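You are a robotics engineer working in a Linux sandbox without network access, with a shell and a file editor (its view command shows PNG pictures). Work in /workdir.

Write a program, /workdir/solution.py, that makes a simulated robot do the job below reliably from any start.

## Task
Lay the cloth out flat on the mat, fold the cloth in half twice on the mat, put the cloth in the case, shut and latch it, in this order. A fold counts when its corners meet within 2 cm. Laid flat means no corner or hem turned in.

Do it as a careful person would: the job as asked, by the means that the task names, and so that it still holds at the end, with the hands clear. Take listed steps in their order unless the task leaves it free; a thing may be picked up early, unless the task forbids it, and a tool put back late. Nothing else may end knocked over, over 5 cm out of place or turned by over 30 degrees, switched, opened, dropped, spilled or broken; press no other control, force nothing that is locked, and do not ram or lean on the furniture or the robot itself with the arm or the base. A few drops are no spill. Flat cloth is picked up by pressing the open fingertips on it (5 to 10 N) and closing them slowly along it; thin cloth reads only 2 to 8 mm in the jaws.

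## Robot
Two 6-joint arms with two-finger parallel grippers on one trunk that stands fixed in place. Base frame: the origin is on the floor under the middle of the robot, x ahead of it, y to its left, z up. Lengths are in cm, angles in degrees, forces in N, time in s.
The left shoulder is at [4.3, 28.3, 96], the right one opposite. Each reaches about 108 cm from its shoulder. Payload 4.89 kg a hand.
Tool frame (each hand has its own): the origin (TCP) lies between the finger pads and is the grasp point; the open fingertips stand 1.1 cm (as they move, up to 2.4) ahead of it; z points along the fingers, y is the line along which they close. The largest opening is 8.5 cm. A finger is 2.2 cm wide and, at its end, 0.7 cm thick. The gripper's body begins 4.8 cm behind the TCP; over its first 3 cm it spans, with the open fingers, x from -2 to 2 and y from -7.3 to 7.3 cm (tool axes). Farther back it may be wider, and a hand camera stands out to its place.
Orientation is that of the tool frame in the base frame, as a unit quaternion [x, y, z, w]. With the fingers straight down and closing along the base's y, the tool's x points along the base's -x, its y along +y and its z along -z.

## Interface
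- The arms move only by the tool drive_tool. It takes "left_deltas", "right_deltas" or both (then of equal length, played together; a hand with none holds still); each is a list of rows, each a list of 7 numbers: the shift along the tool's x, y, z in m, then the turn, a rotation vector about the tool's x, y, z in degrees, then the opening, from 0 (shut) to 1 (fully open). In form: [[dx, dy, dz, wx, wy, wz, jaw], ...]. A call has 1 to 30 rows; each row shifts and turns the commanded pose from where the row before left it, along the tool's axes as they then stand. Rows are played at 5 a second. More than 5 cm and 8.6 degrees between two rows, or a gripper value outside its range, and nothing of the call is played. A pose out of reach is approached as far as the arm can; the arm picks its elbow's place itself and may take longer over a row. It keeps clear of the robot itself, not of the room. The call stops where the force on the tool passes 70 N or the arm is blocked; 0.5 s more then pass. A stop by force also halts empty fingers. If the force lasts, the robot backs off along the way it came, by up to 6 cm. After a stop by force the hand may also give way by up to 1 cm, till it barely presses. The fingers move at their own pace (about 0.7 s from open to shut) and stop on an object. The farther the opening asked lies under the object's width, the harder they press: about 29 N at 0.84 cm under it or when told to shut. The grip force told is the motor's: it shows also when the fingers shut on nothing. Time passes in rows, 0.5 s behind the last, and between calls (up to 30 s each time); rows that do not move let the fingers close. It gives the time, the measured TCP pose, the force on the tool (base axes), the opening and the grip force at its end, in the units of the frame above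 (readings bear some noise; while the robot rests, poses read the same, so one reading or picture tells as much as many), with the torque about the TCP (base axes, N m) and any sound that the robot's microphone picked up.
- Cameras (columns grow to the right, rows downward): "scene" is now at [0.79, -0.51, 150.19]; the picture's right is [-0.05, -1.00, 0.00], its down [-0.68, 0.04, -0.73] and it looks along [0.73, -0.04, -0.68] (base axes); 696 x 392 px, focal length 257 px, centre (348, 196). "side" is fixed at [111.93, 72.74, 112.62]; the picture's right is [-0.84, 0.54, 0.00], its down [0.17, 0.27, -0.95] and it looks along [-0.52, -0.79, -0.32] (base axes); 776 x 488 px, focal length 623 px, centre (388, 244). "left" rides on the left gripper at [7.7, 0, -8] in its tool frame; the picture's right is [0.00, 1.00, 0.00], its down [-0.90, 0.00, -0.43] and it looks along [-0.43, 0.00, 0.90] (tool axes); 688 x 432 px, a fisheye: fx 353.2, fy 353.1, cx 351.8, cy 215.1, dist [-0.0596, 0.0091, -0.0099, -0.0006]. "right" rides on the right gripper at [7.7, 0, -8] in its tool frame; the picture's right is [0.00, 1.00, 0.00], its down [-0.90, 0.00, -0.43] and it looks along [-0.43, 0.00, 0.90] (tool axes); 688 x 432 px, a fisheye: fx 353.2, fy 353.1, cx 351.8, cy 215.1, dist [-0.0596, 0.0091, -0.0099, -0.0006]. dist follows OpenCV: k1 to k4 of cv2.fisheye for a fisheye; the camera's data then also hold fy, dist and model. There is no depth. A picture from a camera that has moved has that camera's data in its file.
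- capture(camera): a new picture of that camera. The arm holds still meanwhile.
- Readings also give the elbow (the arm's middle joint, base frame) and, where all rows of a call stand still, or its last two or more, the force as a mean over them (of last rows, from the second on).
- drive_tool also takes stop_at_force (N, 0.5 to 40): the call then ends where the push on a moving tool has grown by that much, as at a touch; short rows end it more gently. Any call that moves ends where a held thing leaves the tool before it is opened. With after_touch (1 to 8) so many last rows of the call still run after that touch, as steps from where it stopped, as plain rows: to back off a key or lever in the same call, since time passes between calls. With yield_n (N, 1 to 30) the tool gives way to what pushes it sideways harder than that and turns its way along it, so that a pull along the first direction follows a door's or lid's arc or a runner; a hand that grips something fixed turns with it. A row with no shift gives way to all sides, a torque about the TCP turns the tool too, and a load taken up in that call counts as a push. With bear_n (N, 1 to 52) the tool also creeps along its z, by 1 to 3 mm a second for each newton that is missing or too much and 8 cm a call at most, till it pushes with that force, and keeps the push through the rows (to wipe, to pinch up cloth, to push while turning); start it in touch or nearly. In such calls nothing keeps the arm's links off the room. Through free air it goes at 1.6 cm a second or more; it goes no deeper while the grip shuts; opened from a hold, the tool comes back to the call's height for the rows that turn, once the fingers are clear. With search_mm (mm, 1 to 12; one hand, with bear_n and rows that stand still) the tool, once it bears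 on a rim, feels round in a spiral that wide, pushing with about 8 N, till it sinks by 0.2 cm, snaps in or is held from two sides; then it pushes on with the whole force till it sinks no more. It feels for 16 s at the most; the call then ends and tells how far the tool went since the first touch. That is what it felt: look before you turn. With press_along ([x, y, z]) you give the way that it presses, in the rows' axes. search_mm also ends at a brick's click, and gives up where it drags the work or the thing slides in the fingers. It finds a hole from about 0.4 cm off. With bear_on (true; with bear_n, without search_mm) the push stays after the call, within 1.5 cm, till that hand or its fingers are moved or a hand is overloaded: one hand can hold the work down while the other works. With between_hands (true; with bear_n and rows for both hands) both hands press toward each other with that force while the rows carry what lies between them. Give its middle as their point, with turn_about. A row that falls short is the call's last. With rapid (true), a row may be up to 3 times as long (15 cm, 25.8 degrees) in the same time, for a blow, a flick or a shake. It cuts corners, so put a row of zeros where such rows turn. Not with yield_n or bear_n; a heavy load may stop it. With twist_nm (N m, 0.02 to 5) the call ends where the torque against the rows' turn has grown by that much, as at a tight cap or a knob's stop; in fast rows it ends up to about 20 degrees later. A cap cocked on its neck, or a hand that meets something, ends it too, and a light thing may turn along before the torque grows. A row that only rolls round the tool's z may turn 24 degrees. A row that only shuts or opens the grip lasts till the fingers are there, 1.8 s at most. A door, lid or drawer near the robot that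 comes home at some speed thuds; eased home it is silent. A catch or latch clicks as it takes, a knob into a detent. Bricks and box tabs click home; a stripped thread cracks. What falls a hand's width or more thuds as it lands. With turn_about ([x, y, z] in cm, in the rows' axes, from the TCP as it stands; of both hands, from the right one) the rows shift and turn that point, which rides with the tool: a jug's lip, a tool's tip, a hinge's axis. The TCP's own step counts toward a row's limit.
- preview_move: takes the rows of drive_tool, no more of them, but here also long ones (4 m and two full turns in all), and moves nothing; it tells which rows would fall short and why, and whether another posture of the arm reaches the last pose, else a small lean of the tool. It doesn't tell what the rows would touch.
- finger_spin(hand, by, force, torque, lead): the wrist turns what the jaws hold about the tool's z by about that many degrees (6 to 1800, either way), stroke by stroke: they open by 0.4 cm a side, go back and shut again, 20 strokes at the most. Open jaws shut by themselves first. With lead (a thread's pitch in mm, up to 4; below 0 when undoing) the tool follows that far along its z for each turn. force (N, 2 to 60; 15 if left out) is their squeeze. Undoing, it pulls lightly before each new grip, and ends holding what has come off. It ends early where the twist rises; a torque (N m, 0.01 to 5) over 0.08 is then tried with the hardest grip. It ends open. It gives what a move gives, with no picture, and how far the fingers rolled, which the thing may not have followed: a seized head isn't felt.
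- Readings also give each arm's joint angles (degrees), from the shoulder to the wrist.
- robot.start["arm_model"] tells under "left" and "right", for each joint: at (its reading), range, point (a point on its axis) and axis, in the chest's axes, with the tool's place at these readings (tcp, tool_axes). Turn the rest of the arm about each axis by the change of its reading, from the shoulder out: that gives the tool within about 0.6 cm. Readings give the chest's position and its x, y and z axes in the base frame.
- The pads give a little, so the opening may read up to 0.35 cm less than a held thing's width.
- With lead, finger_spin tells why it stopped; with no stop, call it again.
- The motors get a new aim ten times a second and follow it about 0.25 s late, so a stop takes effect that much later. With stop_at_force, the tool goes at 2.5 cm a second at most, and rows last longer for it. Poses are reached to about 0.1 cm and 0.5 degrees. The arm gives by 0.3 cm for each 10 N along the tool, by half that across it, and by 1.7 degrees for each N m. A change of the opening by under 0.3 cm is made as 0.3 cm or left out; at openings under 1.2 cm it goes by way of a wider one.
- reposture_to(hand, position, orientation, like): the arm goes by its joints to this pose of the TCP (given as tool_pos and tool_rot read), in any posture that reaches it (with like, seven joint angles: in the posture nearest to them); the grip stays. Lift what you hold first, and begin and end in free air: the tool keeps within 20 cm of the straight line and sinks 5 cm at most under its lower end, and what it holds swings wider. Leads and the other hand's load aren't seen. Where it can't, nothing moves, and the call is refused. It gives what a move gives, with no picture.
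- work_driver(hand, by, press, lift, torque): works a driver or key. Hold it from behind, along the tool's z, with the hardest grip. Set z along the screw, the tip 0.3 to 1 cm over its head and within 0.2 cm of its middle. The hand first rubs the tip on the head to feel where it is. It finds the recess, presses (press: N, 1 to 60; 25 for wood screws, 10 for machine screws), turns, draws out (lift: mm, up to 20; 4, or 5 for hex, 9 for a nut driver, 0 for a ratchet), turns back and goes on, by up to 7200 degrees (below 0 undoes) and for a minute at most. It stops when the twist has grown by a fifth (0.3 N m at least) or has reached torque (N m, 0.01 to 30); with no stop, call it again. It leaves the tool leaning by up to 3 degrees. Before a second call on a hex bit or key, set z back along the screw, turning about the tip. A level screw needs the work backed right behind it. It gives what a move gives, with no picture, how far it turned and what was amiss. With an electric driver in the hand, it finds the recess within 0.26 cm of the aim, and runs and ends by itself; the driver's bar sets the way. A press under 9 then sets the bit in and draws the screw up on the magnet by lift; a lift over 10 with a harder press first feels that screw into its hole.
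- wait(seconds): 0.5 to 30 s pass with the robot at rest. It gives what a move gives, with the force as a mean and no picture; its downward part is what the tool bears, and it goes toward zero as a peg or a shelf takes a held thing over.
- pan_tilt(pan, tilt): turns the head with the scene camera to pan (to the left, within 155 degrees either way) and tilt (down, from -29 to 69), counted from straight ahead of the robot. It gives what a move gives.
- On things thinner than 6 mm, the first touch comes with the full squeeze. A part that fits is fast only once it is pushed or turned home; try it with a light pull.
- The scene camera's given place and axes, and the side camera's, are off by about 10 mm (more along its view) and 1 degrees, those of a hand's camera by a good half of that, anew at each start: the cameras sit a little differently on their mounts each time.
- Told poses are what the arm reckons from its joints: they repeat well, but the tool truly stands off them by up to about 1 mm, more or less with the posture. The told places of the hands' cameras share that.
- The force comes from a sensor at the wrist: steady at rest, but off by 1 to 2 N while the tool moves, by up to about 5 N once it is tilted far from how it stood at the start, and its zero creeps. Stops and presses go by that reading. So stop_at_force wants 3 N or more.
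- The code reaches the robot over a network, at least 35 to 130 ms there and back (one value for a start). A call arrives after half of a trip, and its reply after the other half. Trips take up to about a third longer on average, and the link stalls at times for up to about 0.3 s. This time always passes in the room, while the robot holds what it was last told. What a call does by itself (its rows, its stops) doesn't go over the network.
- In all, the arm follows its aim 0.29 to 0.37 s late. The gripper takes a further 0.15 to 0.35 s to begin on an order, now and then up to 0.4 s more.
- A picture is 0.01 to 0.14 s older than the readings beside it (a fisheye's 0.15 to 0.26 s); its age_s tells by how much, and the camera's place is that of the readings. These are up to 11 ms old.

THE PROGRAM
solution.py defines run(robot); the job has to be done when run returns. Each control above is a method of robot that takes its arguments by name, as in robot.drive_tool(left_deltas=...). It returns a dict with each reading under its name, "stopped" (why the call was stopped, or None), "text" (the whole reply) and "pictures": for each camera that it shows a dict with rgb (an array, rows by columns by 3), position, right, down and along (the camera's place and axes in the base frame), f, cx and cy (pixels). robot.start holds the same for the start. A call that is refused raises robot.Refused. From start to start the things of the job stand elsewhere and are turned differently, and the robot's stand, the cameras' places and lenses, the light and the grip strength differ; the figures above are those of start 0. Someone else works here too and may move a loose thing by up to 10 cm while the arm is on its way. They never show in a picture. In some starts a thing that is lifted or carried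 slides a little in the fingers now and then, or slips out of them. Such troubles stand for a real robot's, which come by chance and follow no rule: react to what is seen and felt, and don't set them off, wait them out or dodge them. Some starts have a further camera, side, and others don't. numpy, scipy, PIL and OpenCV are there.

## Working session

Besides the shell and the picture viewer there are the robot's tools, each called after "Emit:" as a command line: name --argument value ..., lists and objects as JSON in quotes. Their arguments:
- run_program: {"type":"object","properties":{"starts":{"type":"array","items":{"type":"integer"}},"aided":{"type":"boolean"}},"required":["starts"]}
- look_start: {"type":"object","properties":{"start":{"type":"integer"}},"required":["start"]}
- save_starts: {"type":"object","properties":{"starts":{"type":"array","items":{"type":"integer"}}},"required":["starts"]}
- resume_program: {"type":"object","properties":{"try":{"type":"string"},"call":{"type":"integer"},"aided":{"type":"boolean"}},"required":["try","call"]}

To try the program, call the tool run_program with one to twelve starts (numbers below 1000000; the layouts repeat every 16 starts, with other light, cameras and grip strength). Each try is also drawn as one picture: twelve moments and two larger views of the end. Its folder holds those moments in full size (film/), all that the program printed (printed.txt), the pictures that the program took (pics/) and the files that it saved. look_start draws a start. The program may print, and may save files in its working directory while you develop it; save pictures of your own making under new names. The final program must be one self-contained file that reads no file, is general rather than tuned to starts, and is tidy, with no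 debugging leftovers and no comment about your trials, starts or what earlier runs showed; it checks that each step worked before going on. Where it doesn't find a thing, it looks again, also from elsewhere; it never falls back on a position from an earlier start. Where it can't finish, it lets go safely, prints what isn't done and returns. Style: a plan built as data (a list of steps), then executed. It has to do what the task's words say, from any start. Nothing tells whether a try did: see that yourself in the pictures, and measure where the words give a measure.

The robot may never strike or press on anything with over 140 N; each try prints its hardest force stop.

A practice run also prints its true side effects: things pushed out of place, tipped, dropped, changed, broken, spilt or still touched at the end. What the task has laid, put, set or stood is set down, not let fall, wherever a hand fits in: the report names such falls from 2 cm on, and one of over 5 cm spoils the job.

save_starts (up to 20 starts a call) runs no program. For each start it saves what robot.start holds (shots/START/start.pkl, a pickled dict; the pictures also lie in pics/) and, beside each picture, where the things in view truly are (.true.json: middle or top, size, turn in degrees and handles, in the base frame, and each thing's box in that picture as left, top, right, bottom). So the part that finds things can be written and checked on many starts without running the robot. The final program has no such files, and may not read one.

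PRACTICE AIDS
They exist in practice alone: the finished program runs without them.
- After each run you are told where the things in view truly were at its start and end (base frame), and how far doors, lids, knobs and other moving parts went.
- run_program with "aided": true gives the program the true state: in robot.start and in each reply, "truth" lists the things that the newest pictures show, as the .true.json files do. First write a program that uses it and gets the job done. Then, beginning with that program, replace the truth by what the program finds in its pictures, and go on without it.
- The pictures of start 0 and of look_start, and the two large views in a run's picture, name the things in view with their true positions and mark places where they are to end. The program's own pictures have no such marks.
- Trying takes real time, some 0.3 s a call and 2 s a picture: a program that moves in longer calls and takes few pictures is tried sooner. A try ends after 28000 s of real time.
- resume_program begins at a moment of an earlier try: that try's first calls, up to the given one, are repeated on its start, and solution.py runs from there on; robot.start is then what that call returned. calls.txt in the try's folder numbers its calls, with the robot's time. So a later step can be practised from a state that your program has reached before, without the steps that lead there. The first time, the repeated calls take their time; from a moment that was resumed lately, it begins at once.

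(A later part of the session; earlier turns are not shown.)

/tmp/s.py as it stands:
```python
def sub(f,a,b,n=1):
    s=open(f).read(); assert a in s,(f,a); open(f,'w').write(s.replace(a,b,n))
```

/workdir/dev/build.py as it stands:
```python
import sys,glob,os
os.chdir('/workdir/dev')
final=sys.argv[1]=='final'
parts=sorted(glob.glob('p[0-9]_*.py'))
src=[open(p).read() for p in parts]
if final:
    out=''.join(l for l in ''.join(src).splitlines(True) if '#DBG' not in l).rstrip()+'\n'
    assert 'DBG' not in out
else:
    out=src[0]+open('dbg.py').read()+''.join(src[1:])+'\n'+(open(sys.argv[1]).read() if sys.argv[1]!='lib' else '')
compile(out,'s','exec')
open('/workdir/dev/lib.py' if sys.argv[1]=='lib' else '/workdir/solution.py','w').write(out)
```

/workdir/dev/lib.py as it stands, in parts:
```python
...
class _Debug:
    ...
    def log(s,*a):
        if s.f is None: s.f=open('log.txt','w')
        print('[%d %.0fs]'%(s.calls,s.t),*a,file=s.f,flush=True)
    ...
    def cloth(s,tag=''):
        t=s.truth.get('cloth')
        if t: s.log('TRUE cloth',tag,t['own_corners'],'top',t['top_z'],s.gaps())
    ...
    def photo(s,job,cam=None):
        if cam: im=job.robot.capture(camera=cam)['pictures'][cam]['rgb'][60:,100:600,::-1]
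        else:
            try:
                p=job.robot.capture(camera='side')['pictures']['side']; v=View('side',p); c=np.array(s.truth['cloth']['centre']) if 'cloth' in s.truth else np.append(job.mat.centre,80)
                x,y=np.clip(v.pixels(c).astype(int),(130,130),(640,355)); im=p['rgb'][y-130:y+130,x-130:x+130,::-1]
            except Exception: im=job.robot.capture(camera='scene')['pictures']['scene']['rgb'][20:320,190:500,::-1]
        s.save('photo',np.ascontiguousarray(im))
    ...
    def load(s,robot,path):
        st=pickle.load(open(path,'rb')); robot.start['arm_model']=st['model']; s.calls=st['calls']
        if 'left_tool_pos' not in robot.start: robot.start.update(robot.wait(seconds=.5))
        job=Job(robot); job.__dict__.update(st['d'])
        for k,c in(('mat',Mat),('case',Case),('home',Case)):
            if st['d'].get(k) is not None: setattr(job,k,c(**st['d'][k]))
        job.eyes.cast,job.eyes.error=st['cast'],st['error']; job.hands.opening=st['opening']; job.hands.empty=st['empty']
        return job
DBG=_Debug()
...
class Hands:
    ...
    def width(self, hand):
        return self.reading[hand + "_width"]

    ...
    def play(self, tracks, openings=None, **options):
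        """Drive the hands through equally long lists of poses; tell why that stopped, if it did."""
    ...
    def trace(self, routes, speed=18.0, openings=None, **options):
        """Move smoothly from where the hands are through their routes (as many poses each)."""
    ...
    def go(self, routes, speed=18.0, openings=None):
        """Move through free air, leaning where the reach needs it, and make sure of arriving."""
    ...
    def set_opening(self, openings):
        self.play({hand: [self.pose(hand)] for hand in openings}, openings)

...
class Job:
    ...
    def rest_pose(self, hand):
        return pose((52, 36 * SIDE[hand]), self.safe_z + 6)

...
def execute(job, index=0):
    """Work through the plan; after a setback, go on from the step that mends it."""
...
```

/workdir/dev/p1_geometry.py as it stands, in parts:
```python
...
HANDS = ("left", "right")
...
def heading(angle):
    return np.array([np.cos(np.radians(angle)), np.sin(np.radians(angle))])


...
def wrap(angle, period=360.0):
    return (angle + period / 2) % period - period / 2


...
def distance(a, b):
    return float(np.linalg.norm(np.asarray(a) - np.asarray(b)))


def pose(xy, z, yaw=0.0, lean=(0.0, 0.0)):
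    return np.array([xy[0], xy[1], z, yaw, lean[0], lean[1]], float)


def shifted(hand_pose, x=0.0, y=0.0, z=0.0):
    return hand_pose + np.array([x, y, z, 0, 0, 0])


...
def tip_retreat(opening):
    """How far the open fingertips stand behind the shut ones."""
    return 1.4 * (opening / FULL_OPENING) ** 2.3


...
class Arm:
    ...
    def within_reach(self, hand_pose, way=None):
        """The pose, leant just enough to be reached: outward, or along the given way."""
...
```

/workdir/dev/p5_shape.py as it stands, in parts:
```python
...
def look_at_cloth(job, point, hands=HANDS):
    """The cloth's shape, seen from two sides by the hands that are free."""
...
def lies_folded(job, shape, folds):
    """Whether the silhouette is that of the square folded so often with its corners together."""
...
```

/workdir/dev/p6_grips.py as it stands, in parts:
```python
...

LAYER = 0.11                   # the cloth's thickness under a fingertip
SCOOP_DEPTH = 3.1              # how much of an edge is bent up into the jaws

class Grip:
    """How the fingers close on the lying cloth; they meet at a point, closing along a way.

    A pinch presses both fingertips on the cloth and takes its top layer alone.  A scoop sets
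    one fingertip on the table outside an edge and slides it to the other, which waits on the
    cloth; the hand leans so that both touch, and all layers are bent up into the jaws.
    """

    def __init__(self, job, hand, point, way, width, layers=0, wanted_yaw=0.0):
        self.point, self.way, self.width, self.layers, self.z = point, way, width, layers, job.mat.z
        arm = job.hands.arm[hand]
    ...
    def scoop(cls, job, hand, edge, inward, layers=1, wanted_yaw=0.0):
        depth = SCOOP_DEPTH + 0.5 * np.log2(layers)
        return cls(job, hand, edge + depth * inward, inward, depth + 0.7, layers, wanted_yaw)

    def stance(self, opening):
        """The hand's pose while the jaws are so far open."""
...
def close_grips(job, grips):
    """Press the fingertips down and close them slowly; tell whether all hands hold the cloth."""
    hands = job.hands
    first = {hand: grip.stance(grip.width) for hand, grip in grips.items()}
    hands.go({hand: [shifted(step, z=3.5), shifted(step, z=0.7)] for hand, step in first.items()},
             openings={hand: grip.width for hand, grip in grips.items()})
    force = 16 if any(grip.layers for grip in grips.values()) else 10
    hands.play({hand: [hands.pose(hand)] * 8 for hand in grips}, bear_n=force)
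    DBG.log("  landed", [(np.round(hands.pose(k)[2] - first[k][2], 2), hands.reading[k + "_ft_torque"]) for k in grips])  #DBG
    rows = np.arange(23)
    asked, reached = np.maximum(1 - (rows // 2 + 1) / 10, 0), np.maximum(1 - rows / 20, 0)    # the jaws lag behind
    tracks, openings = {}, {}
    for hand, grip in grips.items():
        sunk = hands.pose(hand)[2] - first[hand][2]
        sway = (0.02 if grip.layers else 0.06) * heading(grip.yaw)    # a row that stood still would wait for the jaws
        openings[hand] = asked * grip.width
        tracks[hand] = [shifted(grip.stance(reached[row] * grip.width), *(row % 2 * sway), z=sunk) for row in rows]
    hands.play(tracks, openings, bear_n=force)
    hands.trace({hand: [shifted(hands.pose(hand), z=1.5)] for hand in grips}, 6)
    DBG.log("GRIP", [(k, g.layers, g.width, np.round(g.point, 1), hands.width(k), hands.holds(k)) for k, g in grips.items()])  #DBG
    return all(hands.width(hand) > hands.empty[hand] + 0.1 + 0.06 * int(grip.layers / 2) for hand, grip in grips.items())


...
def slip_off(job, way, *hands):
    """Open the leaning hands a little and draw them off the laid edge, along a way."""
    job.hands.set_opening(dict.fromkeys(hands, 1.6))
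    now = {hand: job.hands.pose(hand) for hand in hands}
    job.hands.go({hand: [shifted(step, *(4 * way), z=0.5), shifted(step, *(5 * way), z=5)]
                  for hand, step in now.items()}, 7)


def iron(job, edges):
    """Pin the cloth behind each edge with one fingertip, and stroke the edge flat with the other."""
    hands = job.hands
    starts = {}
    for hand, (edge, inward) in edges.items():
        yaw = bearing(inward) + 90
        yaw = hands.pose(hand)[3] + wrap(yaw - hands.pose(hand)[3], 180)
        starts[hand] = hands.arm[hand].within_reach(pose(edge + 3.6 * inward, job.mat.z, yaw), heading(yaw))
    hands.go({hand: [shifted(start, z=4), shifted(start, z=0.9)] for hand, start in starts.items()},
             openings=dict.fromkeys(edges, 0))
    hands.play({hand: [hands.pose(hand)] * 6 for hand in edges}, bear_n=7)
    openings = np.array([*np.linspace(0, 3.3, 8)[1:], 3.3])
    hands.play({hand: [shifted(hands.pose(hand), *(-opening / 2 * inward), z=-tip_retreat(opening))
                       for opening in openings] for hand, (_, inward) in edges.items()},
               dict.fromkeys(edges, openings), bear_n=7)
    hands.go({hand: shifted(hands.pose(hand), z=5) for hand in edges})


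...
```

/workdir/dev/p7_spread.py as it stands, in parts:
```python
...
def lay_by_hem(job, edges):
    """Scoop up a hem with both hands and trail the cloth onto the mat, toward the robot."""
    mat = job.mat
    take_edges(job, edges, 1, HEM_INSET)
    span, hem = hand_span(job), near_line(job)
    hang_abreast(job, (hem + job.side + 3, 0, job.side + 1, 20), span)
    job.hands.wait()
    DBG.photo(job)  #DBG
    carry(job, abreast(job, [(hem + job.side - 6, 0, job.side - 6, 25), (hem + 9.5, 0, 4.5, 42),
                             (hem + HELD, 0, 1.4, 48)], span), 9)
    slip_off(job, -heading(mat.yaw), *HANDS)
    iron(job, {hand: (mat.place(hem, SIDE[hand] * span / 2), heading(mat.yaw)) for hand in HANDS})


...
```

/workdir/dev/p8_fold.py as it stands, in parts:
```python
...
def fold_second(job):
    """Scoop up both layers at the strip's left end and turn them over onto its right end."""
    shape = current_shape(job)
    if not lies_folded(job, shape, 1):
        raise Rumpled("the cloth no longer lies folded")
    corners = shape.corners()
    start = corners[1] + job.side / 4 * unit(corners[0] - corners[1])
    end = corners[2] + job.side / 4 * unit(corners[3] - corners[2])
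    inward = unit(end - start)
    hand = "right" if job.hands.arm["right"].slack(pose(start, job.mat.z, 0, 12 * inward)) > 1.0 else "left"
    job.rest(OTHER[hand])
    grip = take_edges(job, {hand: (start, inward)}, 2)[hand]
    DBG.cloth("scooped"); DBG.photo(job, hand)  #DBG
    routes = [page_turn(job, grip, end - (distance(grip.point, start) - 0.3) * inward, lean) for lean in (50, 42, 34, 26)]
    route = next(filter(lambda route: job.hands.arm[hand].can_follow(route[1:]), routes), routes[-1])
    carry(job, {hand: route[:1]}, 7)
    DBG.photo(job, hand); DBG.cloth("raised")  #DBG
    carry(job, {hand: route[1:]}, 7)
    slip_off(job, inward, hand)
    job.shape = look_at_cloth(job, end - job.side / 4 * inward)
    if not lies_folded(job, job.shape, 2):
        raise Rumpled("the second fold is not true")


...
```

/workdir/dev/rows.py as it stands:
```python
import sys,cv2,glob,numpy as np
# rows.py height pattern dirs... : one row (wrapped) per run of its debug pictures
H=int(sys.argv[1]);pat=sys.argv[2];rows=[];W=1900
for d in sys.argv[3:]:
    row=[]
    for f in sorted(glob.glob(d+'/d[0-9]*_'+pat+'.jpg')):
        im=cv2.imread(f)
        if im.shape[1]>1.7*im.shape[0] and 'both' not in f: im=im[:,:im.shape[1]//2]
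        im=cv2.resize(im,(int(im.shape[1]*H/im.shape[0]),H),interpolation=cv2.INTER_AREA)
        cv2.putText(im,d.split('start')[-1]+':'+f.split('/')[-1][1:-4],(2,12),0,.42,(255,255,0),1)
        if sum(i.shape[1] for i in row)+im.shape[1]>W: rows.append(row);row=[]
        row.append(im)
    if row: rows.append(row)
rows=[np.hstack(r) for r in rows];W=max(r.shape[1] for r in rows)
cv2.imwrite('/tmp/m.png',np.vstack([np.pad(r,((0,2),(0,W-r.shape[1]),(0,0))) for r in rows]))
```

```bash
cd /workdir/dev; cat > /tmp/a.py <<'E'
exec(open('/tmp/s.py').read())
sub('p6_grips.py','LAYER = 0.11 ','LAYER = 0.08 ')
sub('p6_grips.py','''depth = SCOOP_DEPTH + 0.5 * np.log2(layers)''','''depth = SCOOP_DEPTH if layers < 2 else STACK_DEPTH''')
sub('p6_grips.py','''

class Grip:''','''STACK_DEPTH = 4.3              # and how much of an edge of several layers
STEPWISE = True


class Grip:''')
s=open('p6_grips.py').read()
a=s.index('    force = 16 if any'); b=s.index('    hands.trace({hand: [shifted(hands.pose(hand), z=1.5)]')
s=s[:a]+'''    scooping = any(grip.layers for grip in grips.values())
    press = {"bear_n": 20 if scooping else 10, "bear_on": True}
    hands.play({hand: [hands.pose(hand)] * 8 for hand in grips}, **press)
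    DBG.log("  landed", [(np.round(hands.pose(k)[2] - first[k][2], 2), hands.reading[k + "_ft_torque"]) for k in grips])  #DBG
    shares = np.linspace(1, 0, 11)[1:]
    for stage in np.split(shares, [2, 4, 6]) if scooping and STEPWISE else [shares]:
        stage = np.append(stage, [stage[-1]] * 3)
        tracks = {}
        for hand, grip in grips.items():
            sunk = hands.pose(hand)[2] - grip.stance(hands.opening[hand])[2]
            sway = (0 if scooping else 0.06) * heading(grip.yaw)    # a row that stood still would wait for the jaws
            tracks[hand] = [shifted(grip.stance(share * grip.width), *(row % 2 * sway), z=sunk)
                            for row, share in enumerate(stage)]
        hands.play(tracks, {hand: stage * grip.width for hand, grip in grips.items()}, **press)
'''+s[b:]
s=s.replace('def iron(job, edges):','def iron(job, edges, depth):').replace('edge + 3.6 * inward','edge + (depth + 0.5) * inward').replace('np.array([*np.linspace(0, 3.3, 8)[1:], 3.3])','np.minimum(np.arange(1, 9) / 7, 1) * (depth + 0.2)')
open('p6_grips.py','w').write(s)
sub('p7_spread.py','heading(mat.yaw)) for hand in HANDS})','heading(mat.yaw)) for hand in HANDS}, SCOOP_DEPTH)')
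sub('p8_fold.py','iron(job, edges)','iron(job, edges, SCOOP_DEPTH)')
sub('p8_fold.py','end - (distance(grip.point, start) - 0.3) * inward','end - (STACK_DEPTH - 0.5) * inward')
sub('p8_fold.py','''    slip_off(job, inward, hand)
''','''    slip_off(job, inward, hand)
    DBG.photo(job, hand); DBG.cloth("laid")  #DBG
    iron(job, {hand: (end, -inward)}, STACK_DEPTH)
''')
E
python3 /tmp/a.py; cat > e35.py <<'E'


def pick():
    for i in range(99):
        try: os.close(os.open('/tmp/lock%d'%i,os.O_CREAT|os.O_EXCL)); return i
        except FileExistsError: pass
def run(robot):
    global STEPWISE
    STEPWISE=[True,False][pick()]
    job=DBG.load(DBG.wrap(robot),'/workdir/runs/036_start9/state_3_472.pkl'); DBG.most=1; DBG.calls=508; DBG.stop_at=5
    execute(job,4)
E
rm -f /tmp/lock*; python3 build.py e35.py
```

```text
(no output)
```

Emit:
resume_program --try "047_start9" --call 508 --aided true

```text
start 9: the program ran to its end; ended at 949 s after 35 calls; force stops 0; side effects: none; picture: runs/059_start9/film.png
truly, at the start (base frame, cm): cloth middle [74.1, 30.3, 75.8], its own corners [[79.9, 36.4, 74.1], [78.1, 28.0, 74.1], [64.4, 23.9, 74.1], [77.8, 30.4, 77.0]], 24% lying open; mat top [81.0, 0.0, 74.2], turned -90.0 degrees; case top [87.2, -32.0, 74.4], turned 165.0 degrees; case lid middle [83.7, -44.7, 88.7], turned to 112.0 degrees (shut 0.0, open 112.0); case middle [87.3, -31.6, 76.9], turned 165.0 degrees; case latch middle [90.2, -21.1, 78.4], turned to 75.0 degrees (shut 0.0, open 75.0)
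truly, at the end (base frame, cm): cloth middle [72.9, -7.8, 74.7], its own corners [[68.3, -15.7, 74.3], [67.1, -15.3, 74.4], [67.9, -16.1, 74.3], [65.5, -3.1, 74.7]], 31% lying open; mat top [81.0, 0.0, 74.2], turned -90.0 degrees; case top [76.0, -45.0, 74.4], turned 180.0 degrees; case latch middle [76.0, -33.7, 78.4], turned to 75.0 degrees (shut 0.0, open 75.0); case lid middle [76.0, -58.2, 88.7], turned to 112.0 degrees (shut 0.0, open 112.0); case middle [76.0, -44.5, 76.9], turned 180.0 degrees
truly, parts that move: case lid turns from 0 (shut) to 112 (open) degrees: 112 at the start, 112 to 112 on the way, 112 at the end; case latch turns from 0 (shut) to 75 (open) degrees: 75 at the start, 75 to 75 on the way, 75 at the end
Setback in 'fold the cloth again': the second fold is not true.
```

Emit:
resume_program --try "047_start9" --call 508 --aided true

```text
start 9: the program ran to its end; ended at 945 s after 32 calls; force stops 0; side effects: none; picture: runs/060_start9/film.png
truly, at the start (base frame, cm): cloth middle [74.1, 30.3, 75.8], its own corners [[79.9, 36.4, 74.1], [78.1, 28.0, 74.1], [64.4, 23.9, 74.1], [77.8, 30.4, 77.0]], 24% lying open; mat top [81.0, 0.0, 74.2], turned -90.0 degrees; case top [87.2, -32.0, 74.4], turned 165.0 degrees; case lid middle [83.7, -44.7, 88.7], turned to 112.0 degrees (shut 0.0, open 112.0); case middle [87.3, -31.6, 76.9], turned 165.0 degrees; case latch middle [90.2, -21.1, 78.4], turned to 75.0 degrees (shut 0.0, open 75.0)
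truly, at the end (base frame, cm): cloth middle [73.7, -9.3, 74.7], its own corners [[68.3, -15.7, 74.3], [67.4, -15.2, 74.6], [69.5, -16.8, 74.3], [69.0, -16.3, 74.6]], 26% lying open; mat top [81.0, 0.0, 74.2], turned -90.0 degrees; case top [76.0, -45.0, 74.4], turned 180.0 degrees; case latch middle [76.0, -33.7, 78.4], turned to 75.0 degrees (shut 0.0, open 75.0); case lid middle [76.0, -58.2, 88.7], turned to 112.0 degrees (shut 0.0, open 112.0); case middle [76.0, -44.5, 76.9], turned 180.0 degrees
truly, parts that move: case lid turns from 0 (shut) to 112 (open) degrees: 112 at the start, 112 to 112 on the way, 112 at the end; case latch turns from 0 (shut) to 75 (open) degrees: 75 at the start, 75 to 75 on the way, 75 at the end
Setback in 'fold the cloth again': the second fold is not true.
```

```bash
cd /workdir; cut -c1-220 runs/059_start9/log.txt runs/060_start9/log.txt | grep -v "  view\|saved" | grep -v "drive  l"; python3 dev/rows.py 330 '*' runs/059_start9 runs/060_start9
```

```text
[508 0s] STEP fold the cloth again
[516 901s] TRUE cloth look [[68.3, -15.7, 74.3], [67.0, -15.2, 74.6], [64.9, 10.8, 75.3], [65.3, 11.0, 75.1]] top 76.1 d01,12,23,30,02,13=[ 1.4 26.1  0.5 26.9 26.7 26.3] open 0.50
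[516 901s] area 388
[516 901s] folded? 1 [ 0.47  1.68  0.13 -0.12] gaps [0.03 0.58 0.42 0.33] out 0.64
[520 909s]   edge right [72.3 12.1] [ 0.01 -0.06]
[522 914s]   drive {'bear_n': 20, 'bear_on': True} l [ 51.9  35.9 109.2  -0.   -0.1   0. ] w8.53 F[-0.5 -0.4 -0.3] | r [72.4 10.4 73.9  5.2  0.3 -1.6] w5.16 F[-4.8 -0.2 14.9]  
[522 914s]   landed [(np.float64(0.03), [-0.34, -0.03, -0.02])]
[523 916s]   drive {'bear_n': 20, 'bear_on': True} l [ 51.9  35.9 109.2  -0.   -0.1   0. ] w8.53 F[-0.5 -0.5 -0.2] | r [72.5 10.  74.   5.2  0.2 -1.5] w4.20 F[-3.   5.4 19.3]  
[524 918s]   drive {'bear_n': 20, 'bear_on': True} l [ 51.9  35.9 109.2  -0.   -0.1   0. ] w8.53 F[-0.2 -0.2 -0.2] | r [72.5  9.5 74.1  4.9  0.2 -1.9] w3.12 F[-1.7 11.1 19.6]  
[525 920s]   drive {'bear_n': 20, 'bear_on': True} l [ 51.9  36.  109.2  -0.   -0.1   0. ] w8.53 F[-0.3 -0.4 -0.1] | r [72.5  9.  74.2  5.2  0.4 -2.9] w2.12 F[-0.7 15.4 18.7]  
[526 922s]   drive {'bear_n': 20, 'bear_on': True} l [ 51.9  36.  109.2  -0.   -0.1   0. ] w8.53 F[ 0.4 -0.2 -0.5] | r [72.6  7.7 74.2  5.2  0.6 -4.8] w0.88 F[-1.  14.9 18.3]  
[527 923s] GRIP [('right', 2, 5.0, array([72.6,  7.8]), 0.8, True)]
[527 923s] TRUE cloth scooped [[68.3, -15.7, 74.3], [67.1, -15.2, 74.6], [67.5, 9.7, 77.6], [67.6, 9.6, 77.1]] top 77.6 d01,12,23,30,02,13=[ 1.3 25.1  0.5 25.5 25.6 24.9] open 0.45
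[530 925s] TRUE cloth raised [[68.3, -15.7, 74.3], [67.1, -15.2, 74.6], [67.6, 10.2, 79.1], [66.3, 11.0, 75.4]] top 81.1 d01,12,23,30,02,13=[ 1.3 25.8  4.  26.8 26.4 26.2] open 0.47
[534 933s] TRUE cloth laid [[68.3, -15.7, 74.3], [67.1, -15.3, 74.5], [68.2, -15.9, 74.4], [66.3, -2.0, 75.8]] top 78.5 d01,12,23,30,02,13=[ 1.3  1.3 14.1 13.9  0.2 13.4] open 0.30
[536 938s]   drive {'bear_n': 7} l [ 51.9  36.  109.2  -0.   -0.2   0. ] w8.53 F[-0.2 -0.4 -0.1] | r [ 74.3 -10.8  74.4   5.    0.   -0.2] w0.00 F[-1.3  0.2  4.9]  
[537 940s]   drive {'bear_n': 7} l [ 51.9  36.  109.2  -0.   -0.2   0. ] w8.53 F[-0.3 -0.4 -0.1] | r [ 74.5 -12.9  74.1   5.2  -0.    0.5] w4.56 F[0.4 4.  7.8]  
[542 946s] TRUE cloth look [[68.3, -15.7, 74.3], [67.1, -15.3, 74.4], [67.9, -16.1, 74.3], [65.5, -3.1, 74.7]] top 76.5 d01,12,23,30,02,13=[ 1.3  1.1 13.2 12.9  0.6 12.3] open 0.31
[542 946s] area 234
[542 946s] folded? 2 [1.1  1.55 1.25 3.8 ] gaps [2.15 0.47 1.52 0.08] out 1.05
[542 946s] TROUBLE the second fold is not true
[508 0s] STEP fold the cloth again
[516 901s] TRUE cloth look [[68.3, -15.7, 74.3], [67.0, -15.2, 74.6], [64.9, 10.8, 75.3], [65.3, 11.0, 75.1]] top 76.1 d01,12,23,30,02,13=[ 1.4 26.1  0.5 26.9 26.7 26.3] open 0.50
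[516 901s] area 389
[516 901s] folded? 1 [ 0.41  1.7   0.19 -0.1 ] gaps [0.04 0.52 0.6  0.34] out 0.75
[520 909s]   edge right [72.2 12.1] [ 0.   -0.05]
[522 914s]   drive {'bear_n': 20, 'bear_on': True} l [ 51.8  35.8 109.2   0.    0.1  -0.3] w8.53 F[-0.6  0.1 -0.4] | r [72.4 10.4 73.8  5.3  0.4 -1.6] w5.16 F[-4.8  0.3 15.1]  
[522 914s]   landed [(np.float64(0.02), [-0.33, 0.06, 0.0])]
[523 918s]   drive {'bear_n': 20, 'bear_on': True} l [ 51.8  35.8 109.1   0.    0.1  -0.3] w8.53 F[-0.5  0.  -0.3] | r [72.7  8.3 74.2  5.   0.7 -3.3] w0.72 F[-1.6 10.4 19.7]  
[524 919s] GRIP [('right', 2, 5.0, array([72.6,  7.8]), 0.24, True)]
[524 919s] TRUE cloth scooped [[68.3, -15.7, 74.3], [67.1, -15.0, 74.6], [68.0, 5.9, 79.4], [69.2, 10.4, 75.0]] top 79.4 d01,12,23,30,02,13=[ 1.4 21.5  6.4 26.1 22.2 25.5] open 0.45
[527 921s] TRUE cloth raised [[68.3, -15.7, 74.3], [67.1, -15.0, 74.6], [68.0, 4.5, 83.7], [69.3, 9.3, 79.5]] top 83.7 d01,12,23,30,02,13=[ 1.4 21.5  6.5 25.6 22.3 24.9] open 0.43
[531 930s] TRUE cloth laid [[68.3, -15.7, 74.3], [67.4, -15.2, 74.7], [70.5, -16.8, 74.3], [72.0, -13.4, 78.1]] top 78.1 d01,12,23,30,02,13=[1.1 3.5 5.3 5.8 2.5 6. ] open 0.25
[533 935s]   drive {'bear_n': 7} l [ 51.9  35.8 109.1   0.    0.1  -0.3] w8.53 F[-0.5 -0.5 -0.3] | r [ 74.3 -10.7  74.3   4.8  -0.1  -0. ] w0.00 F[-0.9  0.9  4.4]  
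[534 937s]   drive {'bear_n': 7} l [ 51.9  35.8 109.1   0.    0.1  -0.3] w8.53 F[-0.6 -0.4  0. ] | r [ 74.5 -12.8  74.1   5.   -0.    0.3] w4.60 F[-1.1  4.2  7.8]  
[539 943s] TRUE cloth look [[68.3, -15.7, 74.3], [67.4, -15.2, 74.6], [69.5, -16.8, 74.3], [69.0, -16.3, 74.6]] top 76.7 d01,12,23,30,02,13=[1.1 2.7 0.8 1.  1.6 1.9] open 0.26
[539 943s] area 194
[539 943s] folded? 2 [0.52 0.37 0.56 0.1 ] gaps [0.27 0.16 0.5  1.54] out 0.3
[539 943s] TROUBLE the second fold is not true
```

View /tmp/m.png

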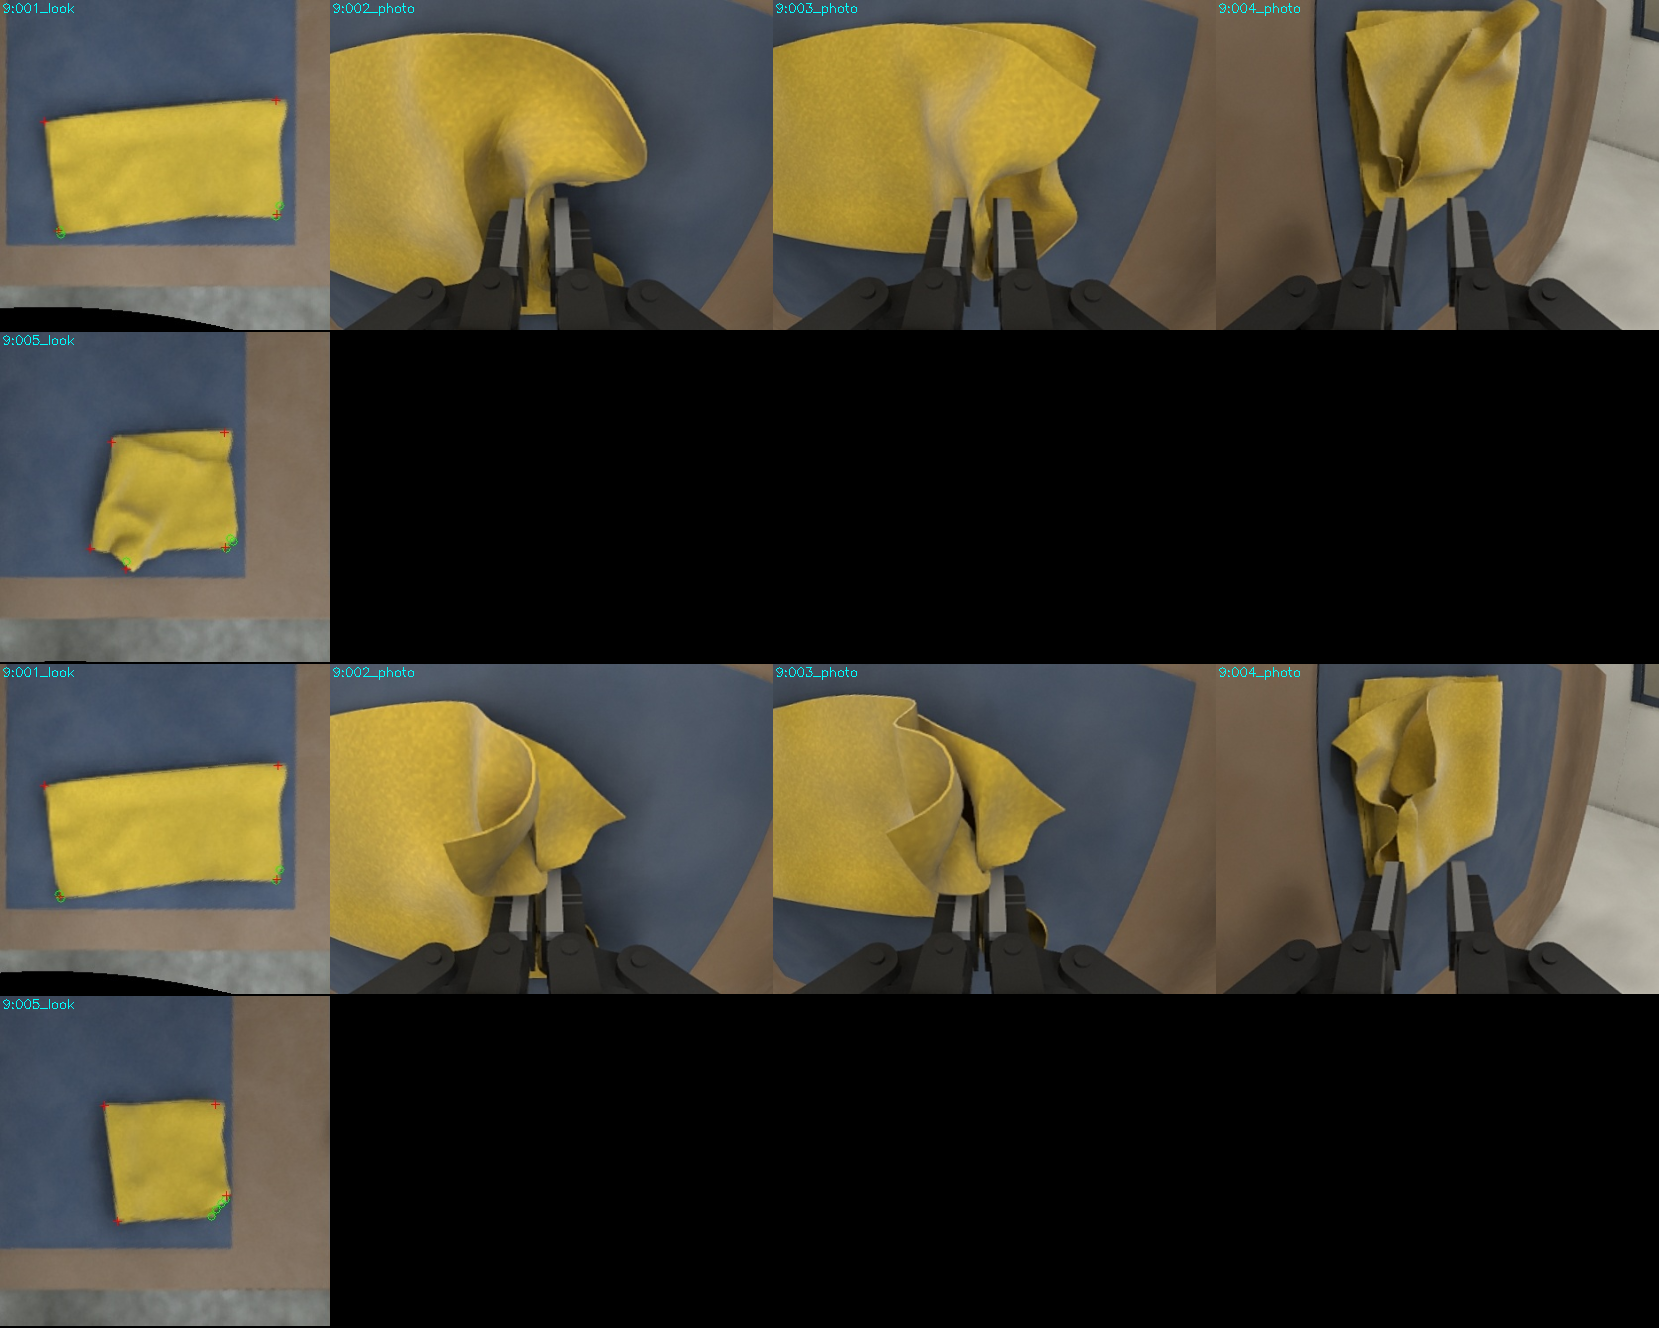

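```bash
cd /workdir; for i in 026 027 028 029 030 031; do d=$(ls -d runs/${i}_*); echo "== $d"; cat $d/printed.txt | cut -c1-260 | head -30; done; ls runs/030_start9 runs/029_start9
```

```text
== runs/026_start9
0 [[85.7, -13.7, 74.9], [84.3, -11.7, 74.3], [85.4, 13.1, 74.3], [85.7, 12.9, 75.0]] d01,12,23,30,02,13=[ 2.5 24.8  0.8 26.6 26.8 24.6] open 0.50 top 75.6 t0
gp [84.3 -2.5] [84.3  2.5] 25 0 -> 0.68 0.2
pinched [[87.6, -11.2, 74.6], [84.3, -11.7, 74.3], [85.4, 13.1, 74.3], [86.3, 11.0, 74.3]] d01,12,23,30,02,13=[ 3.4 24.8  2.3 22.2 24.4 22.8] open 0.49 top 77.6 t772
undone [[87.4, -11.8, 74.7], [84.3, -11.8, 74.3], [85.4, 13.1, 74.3], [86.3, 11.0, 74.3]] d01,12,23,30,02,13=[ 3.1 24.9  2.3 22.8 25.  22.9] open 0.49 top 77.1 t781
gp [79.  9.] [79. 14.] 12 1 -> 0.84 0.28
pinched [[87.4, -11.8, 74.7], [84.3, -11.8, 74.3], [84.5, 10.6, 75.7], [84.7, 11.7, 76.7]] d01,12,23,30,02,13=[ 3.1 22.4  1.5 23.7 22.6 23.6] open 0.44 top 79.5 t790
undone [[87.4, -11.8, 74.7], [84.3, -11.8, 74.3], [84.5, 11.1, 74.3], [85.2, 11.6, 74.4]] d01,12,23,30,02,13=[ 3.1 22.9  0.9 23.5 23.1 23.4] open 0.46 top 77.1 t798
gp [82.  0.] [86.8  0. ] 12 1 -> 0.64 0.2
pinched [[87.0, -11.4, 75.2], [84.3, -11.8, 74.3], [84.5, 11.1, 74.3], [85.5, 10.9, 74.3]] d01,12,23,30,02,13=[ 2.9 22.9  1.  22.4 22.7 22.7] open 0.45 top 78.2 t808
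undone [[87.0, -11.5, 74.8], [84.3, -11.8, 74.3], [84.5, 11.1, 74.3], [85.5, 10.9, 74.3]] d01,12,23,30,02,13=[ 2.8 22.9  1.  22.5 22.7 22.7] open 0.46 top 77.0 t816
gp [79. -9.] [ 79.  -14.5] 12 0.3 -> 0.32 0.32
pinched [[84.8, -13.0, 77.6], [82.1, -9.9, 76.2], [84.5, 11.1, 74.3], [85.8, 10.2, 74.4]] d01,12,23,30,02,13=[ 4.3 21.2  1.6 23.4 24.3 20.5] open 0.42 top 79.0 t828
undone [[86.1, -12.9, 74.4], [81.7, -11.1, 74.6], [84.5, 11.1, 74.3], [85.8, 10.2, 74.4]] d01,12,23,30,02,13=[ 4.8 22.4  1.6 23.1 24.1 21.7] open 0.45 top 76.7 t837
== runs/027_start9
0 [[85.7, -13.7, 74.9], [84.3, -11.7, 74.3], [85.4, 13.1, 74.3], [85.7, 12.9, 75.0]] d01,12,23,30,02,13=[ 2.5 24.8  0.8 26.6 26.8 24.6] open 0.50 top 75.6 t0
[[ 72.2  -14.07]
 [ 86.6  -14.07]
 [ 86.6   13.93]
 [ 72.2   13.93]]
72.40409348256212 86.40409348256212
gp [73.6 -3.3] [73.6  2.7] 10 0 -> 0.84 0.6
0.6
z [[85.0, -11.4, 74.9], [83.9, -11.3, 74.3], [84.0, 13.2, 74.3], [84.3, 10.4, 74.4]] d01,12,23,30,02,13=[ 1.3 24.5  2.8 21.8 24.6 21.7] open 0.44 top 77.8 t777
z [[84.8, -10.9, 74.9], [83.6, -10.9, 74.3], [83.6, 12.8, 74.3], [83.9, 10.0, 74.4]] d01,12,23,30,02,13=[ 1.3 23.7  2.8 20.9 23.7 20.9] open 0.43 top 79.9 t780
z [[84.5, -9.4, 74.9], [83.5, -10.8, 74.3], [83.6, 12.8, 74.3], [83.8, 8.5, 74.4]] d01,12,23,30,02,13=[ 1.8 23.6  4.3 17.9 22.2 19.3] open 0.42 top 80.5 t783
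z [[84.0, -8.1, 74.6], [83.3, -10.6, 74.3], [83.3, 12.7, 74.3], [83.7, 6.9, 74.4]] d01,12,23,30,02,13=[ 2.6 23.3  5.8 15.  20.8 17.5] open 0.37 top 83.2 t786
z [[83.5, -5.5, 74.5], [82.5, -10.0, 74.3], [82.3, 12.2, 74.3], [83.5, 5.0, 74.4]] d01,12,23,30,02,13=[ 4.6 22.2  7.3 10.5 17.7 15. ] open 0.32 top 85.7 t789
== runs/028_start9
0 [[85.7, -13.7, 74.9], [84.3, -11.7, 74.3], [85.4, 13.1, 74.3], [85.7, 12.9, 75.0]] d01,12,23,30,02,13=[ 2.5 24.8  0.8 26.6 26.8 24.6] open 0.50 top 75.6 t0
gp [ 79.2 -11.2] [ 79.2 -14.6] 12 1 -> 0.16 0.16
pinched [[84.7, -13.1, 76.4], [84.3, -11.7, 74.3], [85.4, 13.1, 74.3], [85.6, 12.9, 75.2]] d01,12,23,30,02,13=[ 2.6 24.8  0.9 26.  26.3 24.7] open 0.50 top 76.4 t768
a [[85.0, -6.2, 84.9], [84.2, -11.7, 74.3], [85.4, 13.1, 74.3], [85.6, 12.9, 75.2]] d01,12,23,30,02,13=[12.  24.8  0.9 21.4 22.  24.7] open 0.46 top 85.0 t772
b [[84.5, 8.7, 80.1], [85.9, -2.8, 76.1], [85.4, 13.1, 74.3], [85.6, 12.9, 75.2]] d01,12,23,30,02,13=[12.3 16.   0.9  6.5  7.3 15.7] open 0.36 top 82.0 t775
c [[84.4, 13.5, 75.2], [86.3, -1.5, 75.7], [85.3, 13.5, 74.3], [85.7, 13.0, 74.8]] d01,12,23,30,02,13=[15.1 15.1  0.8  1.4  1.3 14.5] open 0.31 top 77.8 t777
free [[84.5, 13.5, 75.2], [86.3, -1.6, 75.7], [85.3, 13.5, 74.3], [85.7, 13.0, 74.8]] d01,12,23,30,02,13=[15.2 15.2  0.8  1.4  1.2 14.6] open 0.31 top 77.6 t781
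== runs/029_start9
0 [[85.7, -13.7, 74.9], [84.3, -11.7, 74.3], [85.4, 13.1, 74.3], [85.7, 12.9, 75.0]] d01,12,23,30,02,13=[ 2.5 24.8  0.8 26.6 26.8 24.6] open 0.50 top 75.6 t0
  landed z0 74.17 torque [0.32, 0.09, 0.04] [-2.68  1.24 11.05]
scoop 3.0 -> 0.24 0.24
pinched [[83.6, -12.4, 76.8], [83.6, -10.8, 74.3], [85.4, 13.1, 74.3], [86.0, 12.2, 75.2]] d01,12,23,30,02,13=[ 3.  24.   1.4 24.8 25.7 23.1] open 0.46 top 78.5 t768
a [[83.7, -2.8, 85.0], [80.8, -7.2, 76.2], [85.4, 13.1, 74.3], [86.0, 12.2, 75.2]] d01,12,23,30,02,13=[10.3 20.9  1.4 18.1 19.2 20.1] open 0.38 top 86.3 t772
c [[84.3, 12.0, 75.9], [79.7, 3.3, 76.7], [85.4, 13.4, 74.3], [86.0, 12.3, 75.0]] d01,12,23,30,02,13=[ 9.9 11.8  1.4  1.9  2.4 11.1] open 0.25 top 79.0 t776
free [[83.6, 13.5, 76.1], [79.6, 3.2, 76.5], [85.4, 13.4, 74.3], [86.0, 12.3, 75.0]] d01,12,23,30,02,13=[11.1 11.9  1.4  2.9  2.5 11.2] open 0.26 top 79.1 t780
== runs/030_start9
0 [[85.7, -13.7, 74.9], [84.3, -11.7, 74.3], [85.4, 13.1, 74.3], [85.7, 12.9, 75.0]] d01,12,23,30,02,13=[ 2.5 24.8  0.8 26.6 26.8 24.6] open 0.50 top 75.6 t0
  free torque [0.01, -0.05, -0.01] [-0.3 -0.1 -0.1]
  landed z0 74.07 torque [-0.07, 0.07, -0.06] [-3.57  0.31 10.48]
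scoop 3.0 -> 3.44 0.32
pinched [[85.5, -13.1, 74.8], [84.2, -11.4, 74.3], [85.4, 13.1, 74.3], [85.6, 12.9, 75.0]] d01,12,23,30,02,13=[ 2.2 24.5  0.8 26.  26.2 24.4] open 0.49 top 75.8 t766
a [[85.7, -6.1, 82.8], [82.1, -6.5, 79.7], [85.4, 13.1, 74.3], [85.6, 13.0, 75.0]] d01,12,23,30,02,13=[ 4.8 20.6  0.7 20.6 21.  20.4] open 0.40 top 83.8 t770
c [[85.4, 11.6, 75.5], [82.9, 8.6, 75.9], [85.4, 13.1, 74.3], [85.7, 13.1, 75.3]] d01,12,23,30,02,13=[3.9 5.4 1.  1.5 1.9 5.3] open 0.28 top 77.6 t774
free [[85.4, 11.7, 75.6], [82.9, 8.5, 75.7], [85.4, 13.1, 74.3], [85.6, 13.1, 75.3]] d01,12,23,30,02,13=[4.1 5.4 1.  1.4 1.9 5.3] open 0.28 top 76.6 t778
== runs/031_start9
0 [[85.7, -13.7, 74.9], [84.3, -11.7, 74.3], [85.4, 13.1, 74.3], [85.7, 12.9, 75.0]] d01,12,23,30,02,13=[ 2.5 24.8  0.8 26.6 26.8 24.6] open 0.50 top 75.6 t0
  landed z0 74.14 torque [0.26, 0.01, 0.0] [-1.47  1.7   8.71]
   w 2.47 2.6 [0.39, -0.03, -0.03] [-1.6  9.9 10.9]
   w 1.23 1.28 [0.26, -0.04, 0.02] [-5.1  8.1 10.3]
   w 0.0 0.28 [0.14, -0.01, -0.04] [-1.6  6.8 11.3]
scoop 3.0 -> 0.28
 [[85.7, -13.5, 75.1], [84.3, -11.7, 74.3], [83.6, 9.8, 78.9], [83.9, 10.5, 78.9]] d01,12,23,30,02,13=[ 2.4 22.   0.8 24.4 23.7 22.7] open 0.43 top 80.5 t770
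undone [[86.1, -12.1, 74.7], [84.5, -10.8, 74.3], [84.2, 13.0, 74.3], [84.8, 13.9, 74.6]] d01,12,23,30,02,13=[ 2.1 23.8  1.1 26.  25.2 24.7] open 0.48 top 76.0 t774
  landed z0 74.14 torque [-0.24, 0.17, 0.02] [-1.99 -2.3   9.32]
   w 1.8 1.84 [-0.19, 0.22, 0.08] [ 1.2 -9.7 10.6]
   w 0.9 0.84 [0.09, 0.19, 0.09] [-0.1 -2.8  8.8]
   w 0.0 0.32 [0.01, 0.34, 0.06] [-3.1 -7.6 11. ]
scoop 2.0 -> 0.16
 [[85.9, -12.6, 74.7], [84.5, -10.6, 74.3], [84.2, 13.0, 74.3], [84.9, 13.6, 74.6]] d01,12,23,30,02,13=[ 2.5 23.6  1.  26.2 25.7 24.2] open 0.47 top 77.3 t788
undone [[85.9, -13.1, 74.7], [84.6, -10.7, 74.3], [84.4, 12.5, 74.4], [85.0, 13.0, 74.8]] d01,12,23,30,02,13=[ 2.8 23.2  0.9 26.1 25.6 23.7] open 0.49 top 76.1 t794
runs/029_start9:
calls.txt
d001_zoom.jpg
d002_snap.jpg
d003_zoom.jpg
d004_zoom.jpg
d005_zoom.jpg
d006_look.jpg
film
film.png
log.txt
pics
printed.txt
solution.py

runs/030_start9:
calls.txt
d001_zoom.jpg
d002_snap.jpg
d003_zoom.jpg
d004_zoom.jpg
d005_zoom.jpg
d006_look.jpg
film
film.png
log.txt
pics
printed.txt
solution.py
```

```bash
cd /workdir/dev; cat > e39.py <<'E'


def jaw_pose(tip, way, lean, opening, yaw):
    """The leaning hand's pose with the inner edge of its lower fingertip at a point."""
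    c, s = heading(lean)
    along, up = np.append(s * way, -c), np.append(c * way, s)
    place = tip + opening / 2 * up + tip_retreat(opening) * along
    return pose(place, place[2], yaw, lean * way)

def run(robot):
    job=DBG.load(DBG.wrap(robot),'/workdir/runs/036_start9/state_3_472.pkl'); DBG.calls=516; hands=job.hands; hands.opening={'left':8.5,'right':8.5}; mat=job.mat
    K=np.array([65.2,11.3]); u=heading(-85); v=heading(5); K2=np.array([67.5,-15.5])
    M,H='left','right'
    def snap(n):
        DBG.photo(job,M); DBG.photo(job); DBG.cloth(n); DBG.log(n,[hands.width(h) for h in HANDS])
    hands.go({M:jaw_pose(np.append(K+6*v-7*u,mat.z+8),u,45,5,5)},openings={M:5})
    edge=K+14.0*v+6*u
    g=Grip(job,H,edge-3.0*v,-v,3.9,2,90)
    hands.go({H:shifted(g.stance(g.width),z=6)})
    close_grips(job,{H:g})
    top=pose(g.point-0.8*v,mat.z+4.5,g.yaw,-25*u)
    hands.go({H:top,M:jaw_pose(np.append(K+7.5*v-2*u,mat.z+.8),u,45,5,5)},10)
    snap('lifted')
    hands.go({M:jaw_pose(np.append(K+7.5*v+2.2*u,mat.z+.7),u,45,5,5)},6)
    snap('in')
    tip=np.append(K+5*v+2.2*u,mat.z+.7)
    hands.go({M:jaw_pose(tip,u,45,5,5),H:pose(g.point-.2*v,mat.z+2,g.yaw,-25*u)},5)
    snap('slid')
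    ws=[4,3,2,1,0,0,0]
    hands.play({M:[jaw_pose(tip,u,45,w,5) for w in [5,*ws[:-1]]]},{M:ws})
    snap('shut')
    hands.set_opening({H:2.5}); hands.go({H:[shifted(hands.pose(H),*(2*u),z=5),shifted(hands.pose(H),*(12*u),z=15),job.rest_pose(H)]})
    snap('free')
    goal=K2+5*v-2.6*u
    stations = ((0.04, 4, -0.7), (0.25, 8.5, -.2), (0.52, 9.5, 0.3), (0.76, 6.5, 0.7), (0.94, 3.5, 0.96), (1, 1.5, 1))
    route=[hands.arm[M].within_reach(pose(tip[:2]+a*(goal-tip[:2]),mat.z+z,5,-l*35*u),v) for a,z,l in stations]
    print(np.array(route))
    hands.go({M:route},7)
    snap('over')
    slip_off(job,u,M)
    snap('laid')
    shape=look_at_cloth(job,K2-7*u+7*v); lies_folded(job,shape,2)
E
sed -i 's/^STEPWISE = True/STEPWISE = False/' p6_grips.py; python3 build.py e39.py
```

```text
(no output)
```

Emit:
resume_program --try "050_start9" --call 516 --aided true

```text
start 9: the program crashed; ended at 945 s after 30 calls; force stops 0; side effects: none; picture: runs/061_start9/film.png
truly, at the start (base frame, cm): cloth middle [74.1, 30.3, 75.8], its own corners [[79.9, 36.4, 74.1], [78.1, 28.0, 74.1], [64.4, 23.9, 74.1], [77.8, 30.4, 77.0]], 24% lying open; mat top [81.0, 0.0, 74.2], turned -90.0 degrees; case top [87.2, -32.0, 74.4], turned 165.0 degrees; case lid middle [83.7, -44.7, 88.7], turned to 112.0 degrees (shut 0.0, open 112.0); case middle [87.3, -31.6, 76.9], turned 165.0 degrees; case latch middle [90.2, -21.1, 78.4], turned to 75.0 degrees (shut 0.0, open 75.0)
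truly, at the end (base frame, cm): cloth middle [73.4, -8.7, 74.7], its own corners [[68.6, -15.7, 74.3], [67.8, -15.3, 74.3], [67.1, -15.5, 74.3], [66.8, -14.4, 74.3]], 27% lying open; mat top [81.0, 0.0, 74.2], turned -90.0 degrees; case top [76.0, -45.0, 74.4], turned 180.0 degrees; case latch middle [76.0, -33.7, 78.4], turned to 75.0 degrees (shut 0.0, open 75.0); case middle [76.0, -44.5, 76.9], turned 180.0 degrees; case lid middle [76.0, -58.2, 88.7], turned to 112.0 degrees (shut 0.0, open 112.0)
truly, parts that move: case lid turns from 0 (shut) to 112 (open) degrees: 112 at the start, 112 to 112 on the way, 112 at the end; case latch turns from 0 (shut) to 75 (open) degrees: 75 at the start, 75 to 75 on the way, 75 at the end
[[ 70.45   8.66  78.14   5.     2.14 -24.41]
 [ 70.84   4.04  82.64   5.     0.61  -6.97]
 [ 71.35  -1.91  83.64   5.    -0.92  10.46]
 [ 71.8   -7.19  80.64   5.    -0.14  24.58]
 [ 72.14 -11.15  77.64   5.    17.    35.22]
 [ 72.25 -12.47  75.64   5.    21.85  37.05]]
Traceback (most recent call last):
  File "solution.py", line 1666, in run
    shape=look_at_cloth(job,K2-7*u+7*v); lies_folded(job,shape,2)
  File "solution.py", line 894, in look_at_cloth
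    job.travel({hand: job.view_pose(spots[hand][turn], 36) for hand in hands}, dict.fromkeys(hands, FULL_OPENING))
    ~~~~~~~~~~^^^^^^^^^^^^^^^^^^^^^^^^^^^^^^^^^^^^^^^^^^^^^^^^^^^^^^^^^^^^^^^^^^^^^^^^^^^^^^^^^^^^^^^^^^^^^^^^^^^^
  File "solution.py", line 694, in travel
    self.hands.go(routes, openings=openings)
    ~~~~~~~~~~~~~^^^^^^^^^^^^^^^^^^^^^^^^^^^
  File "solution.py", line 330, in go
    raise Trouble(f"the {hand} hand did not get through ({stopped or 'fell short'})")
<run_path>.Trouble: the left hand did not get through (stopped in row 5 (left hand): the arm was blocked (arm near the other arm); the commanded pose is now the measured one)
```

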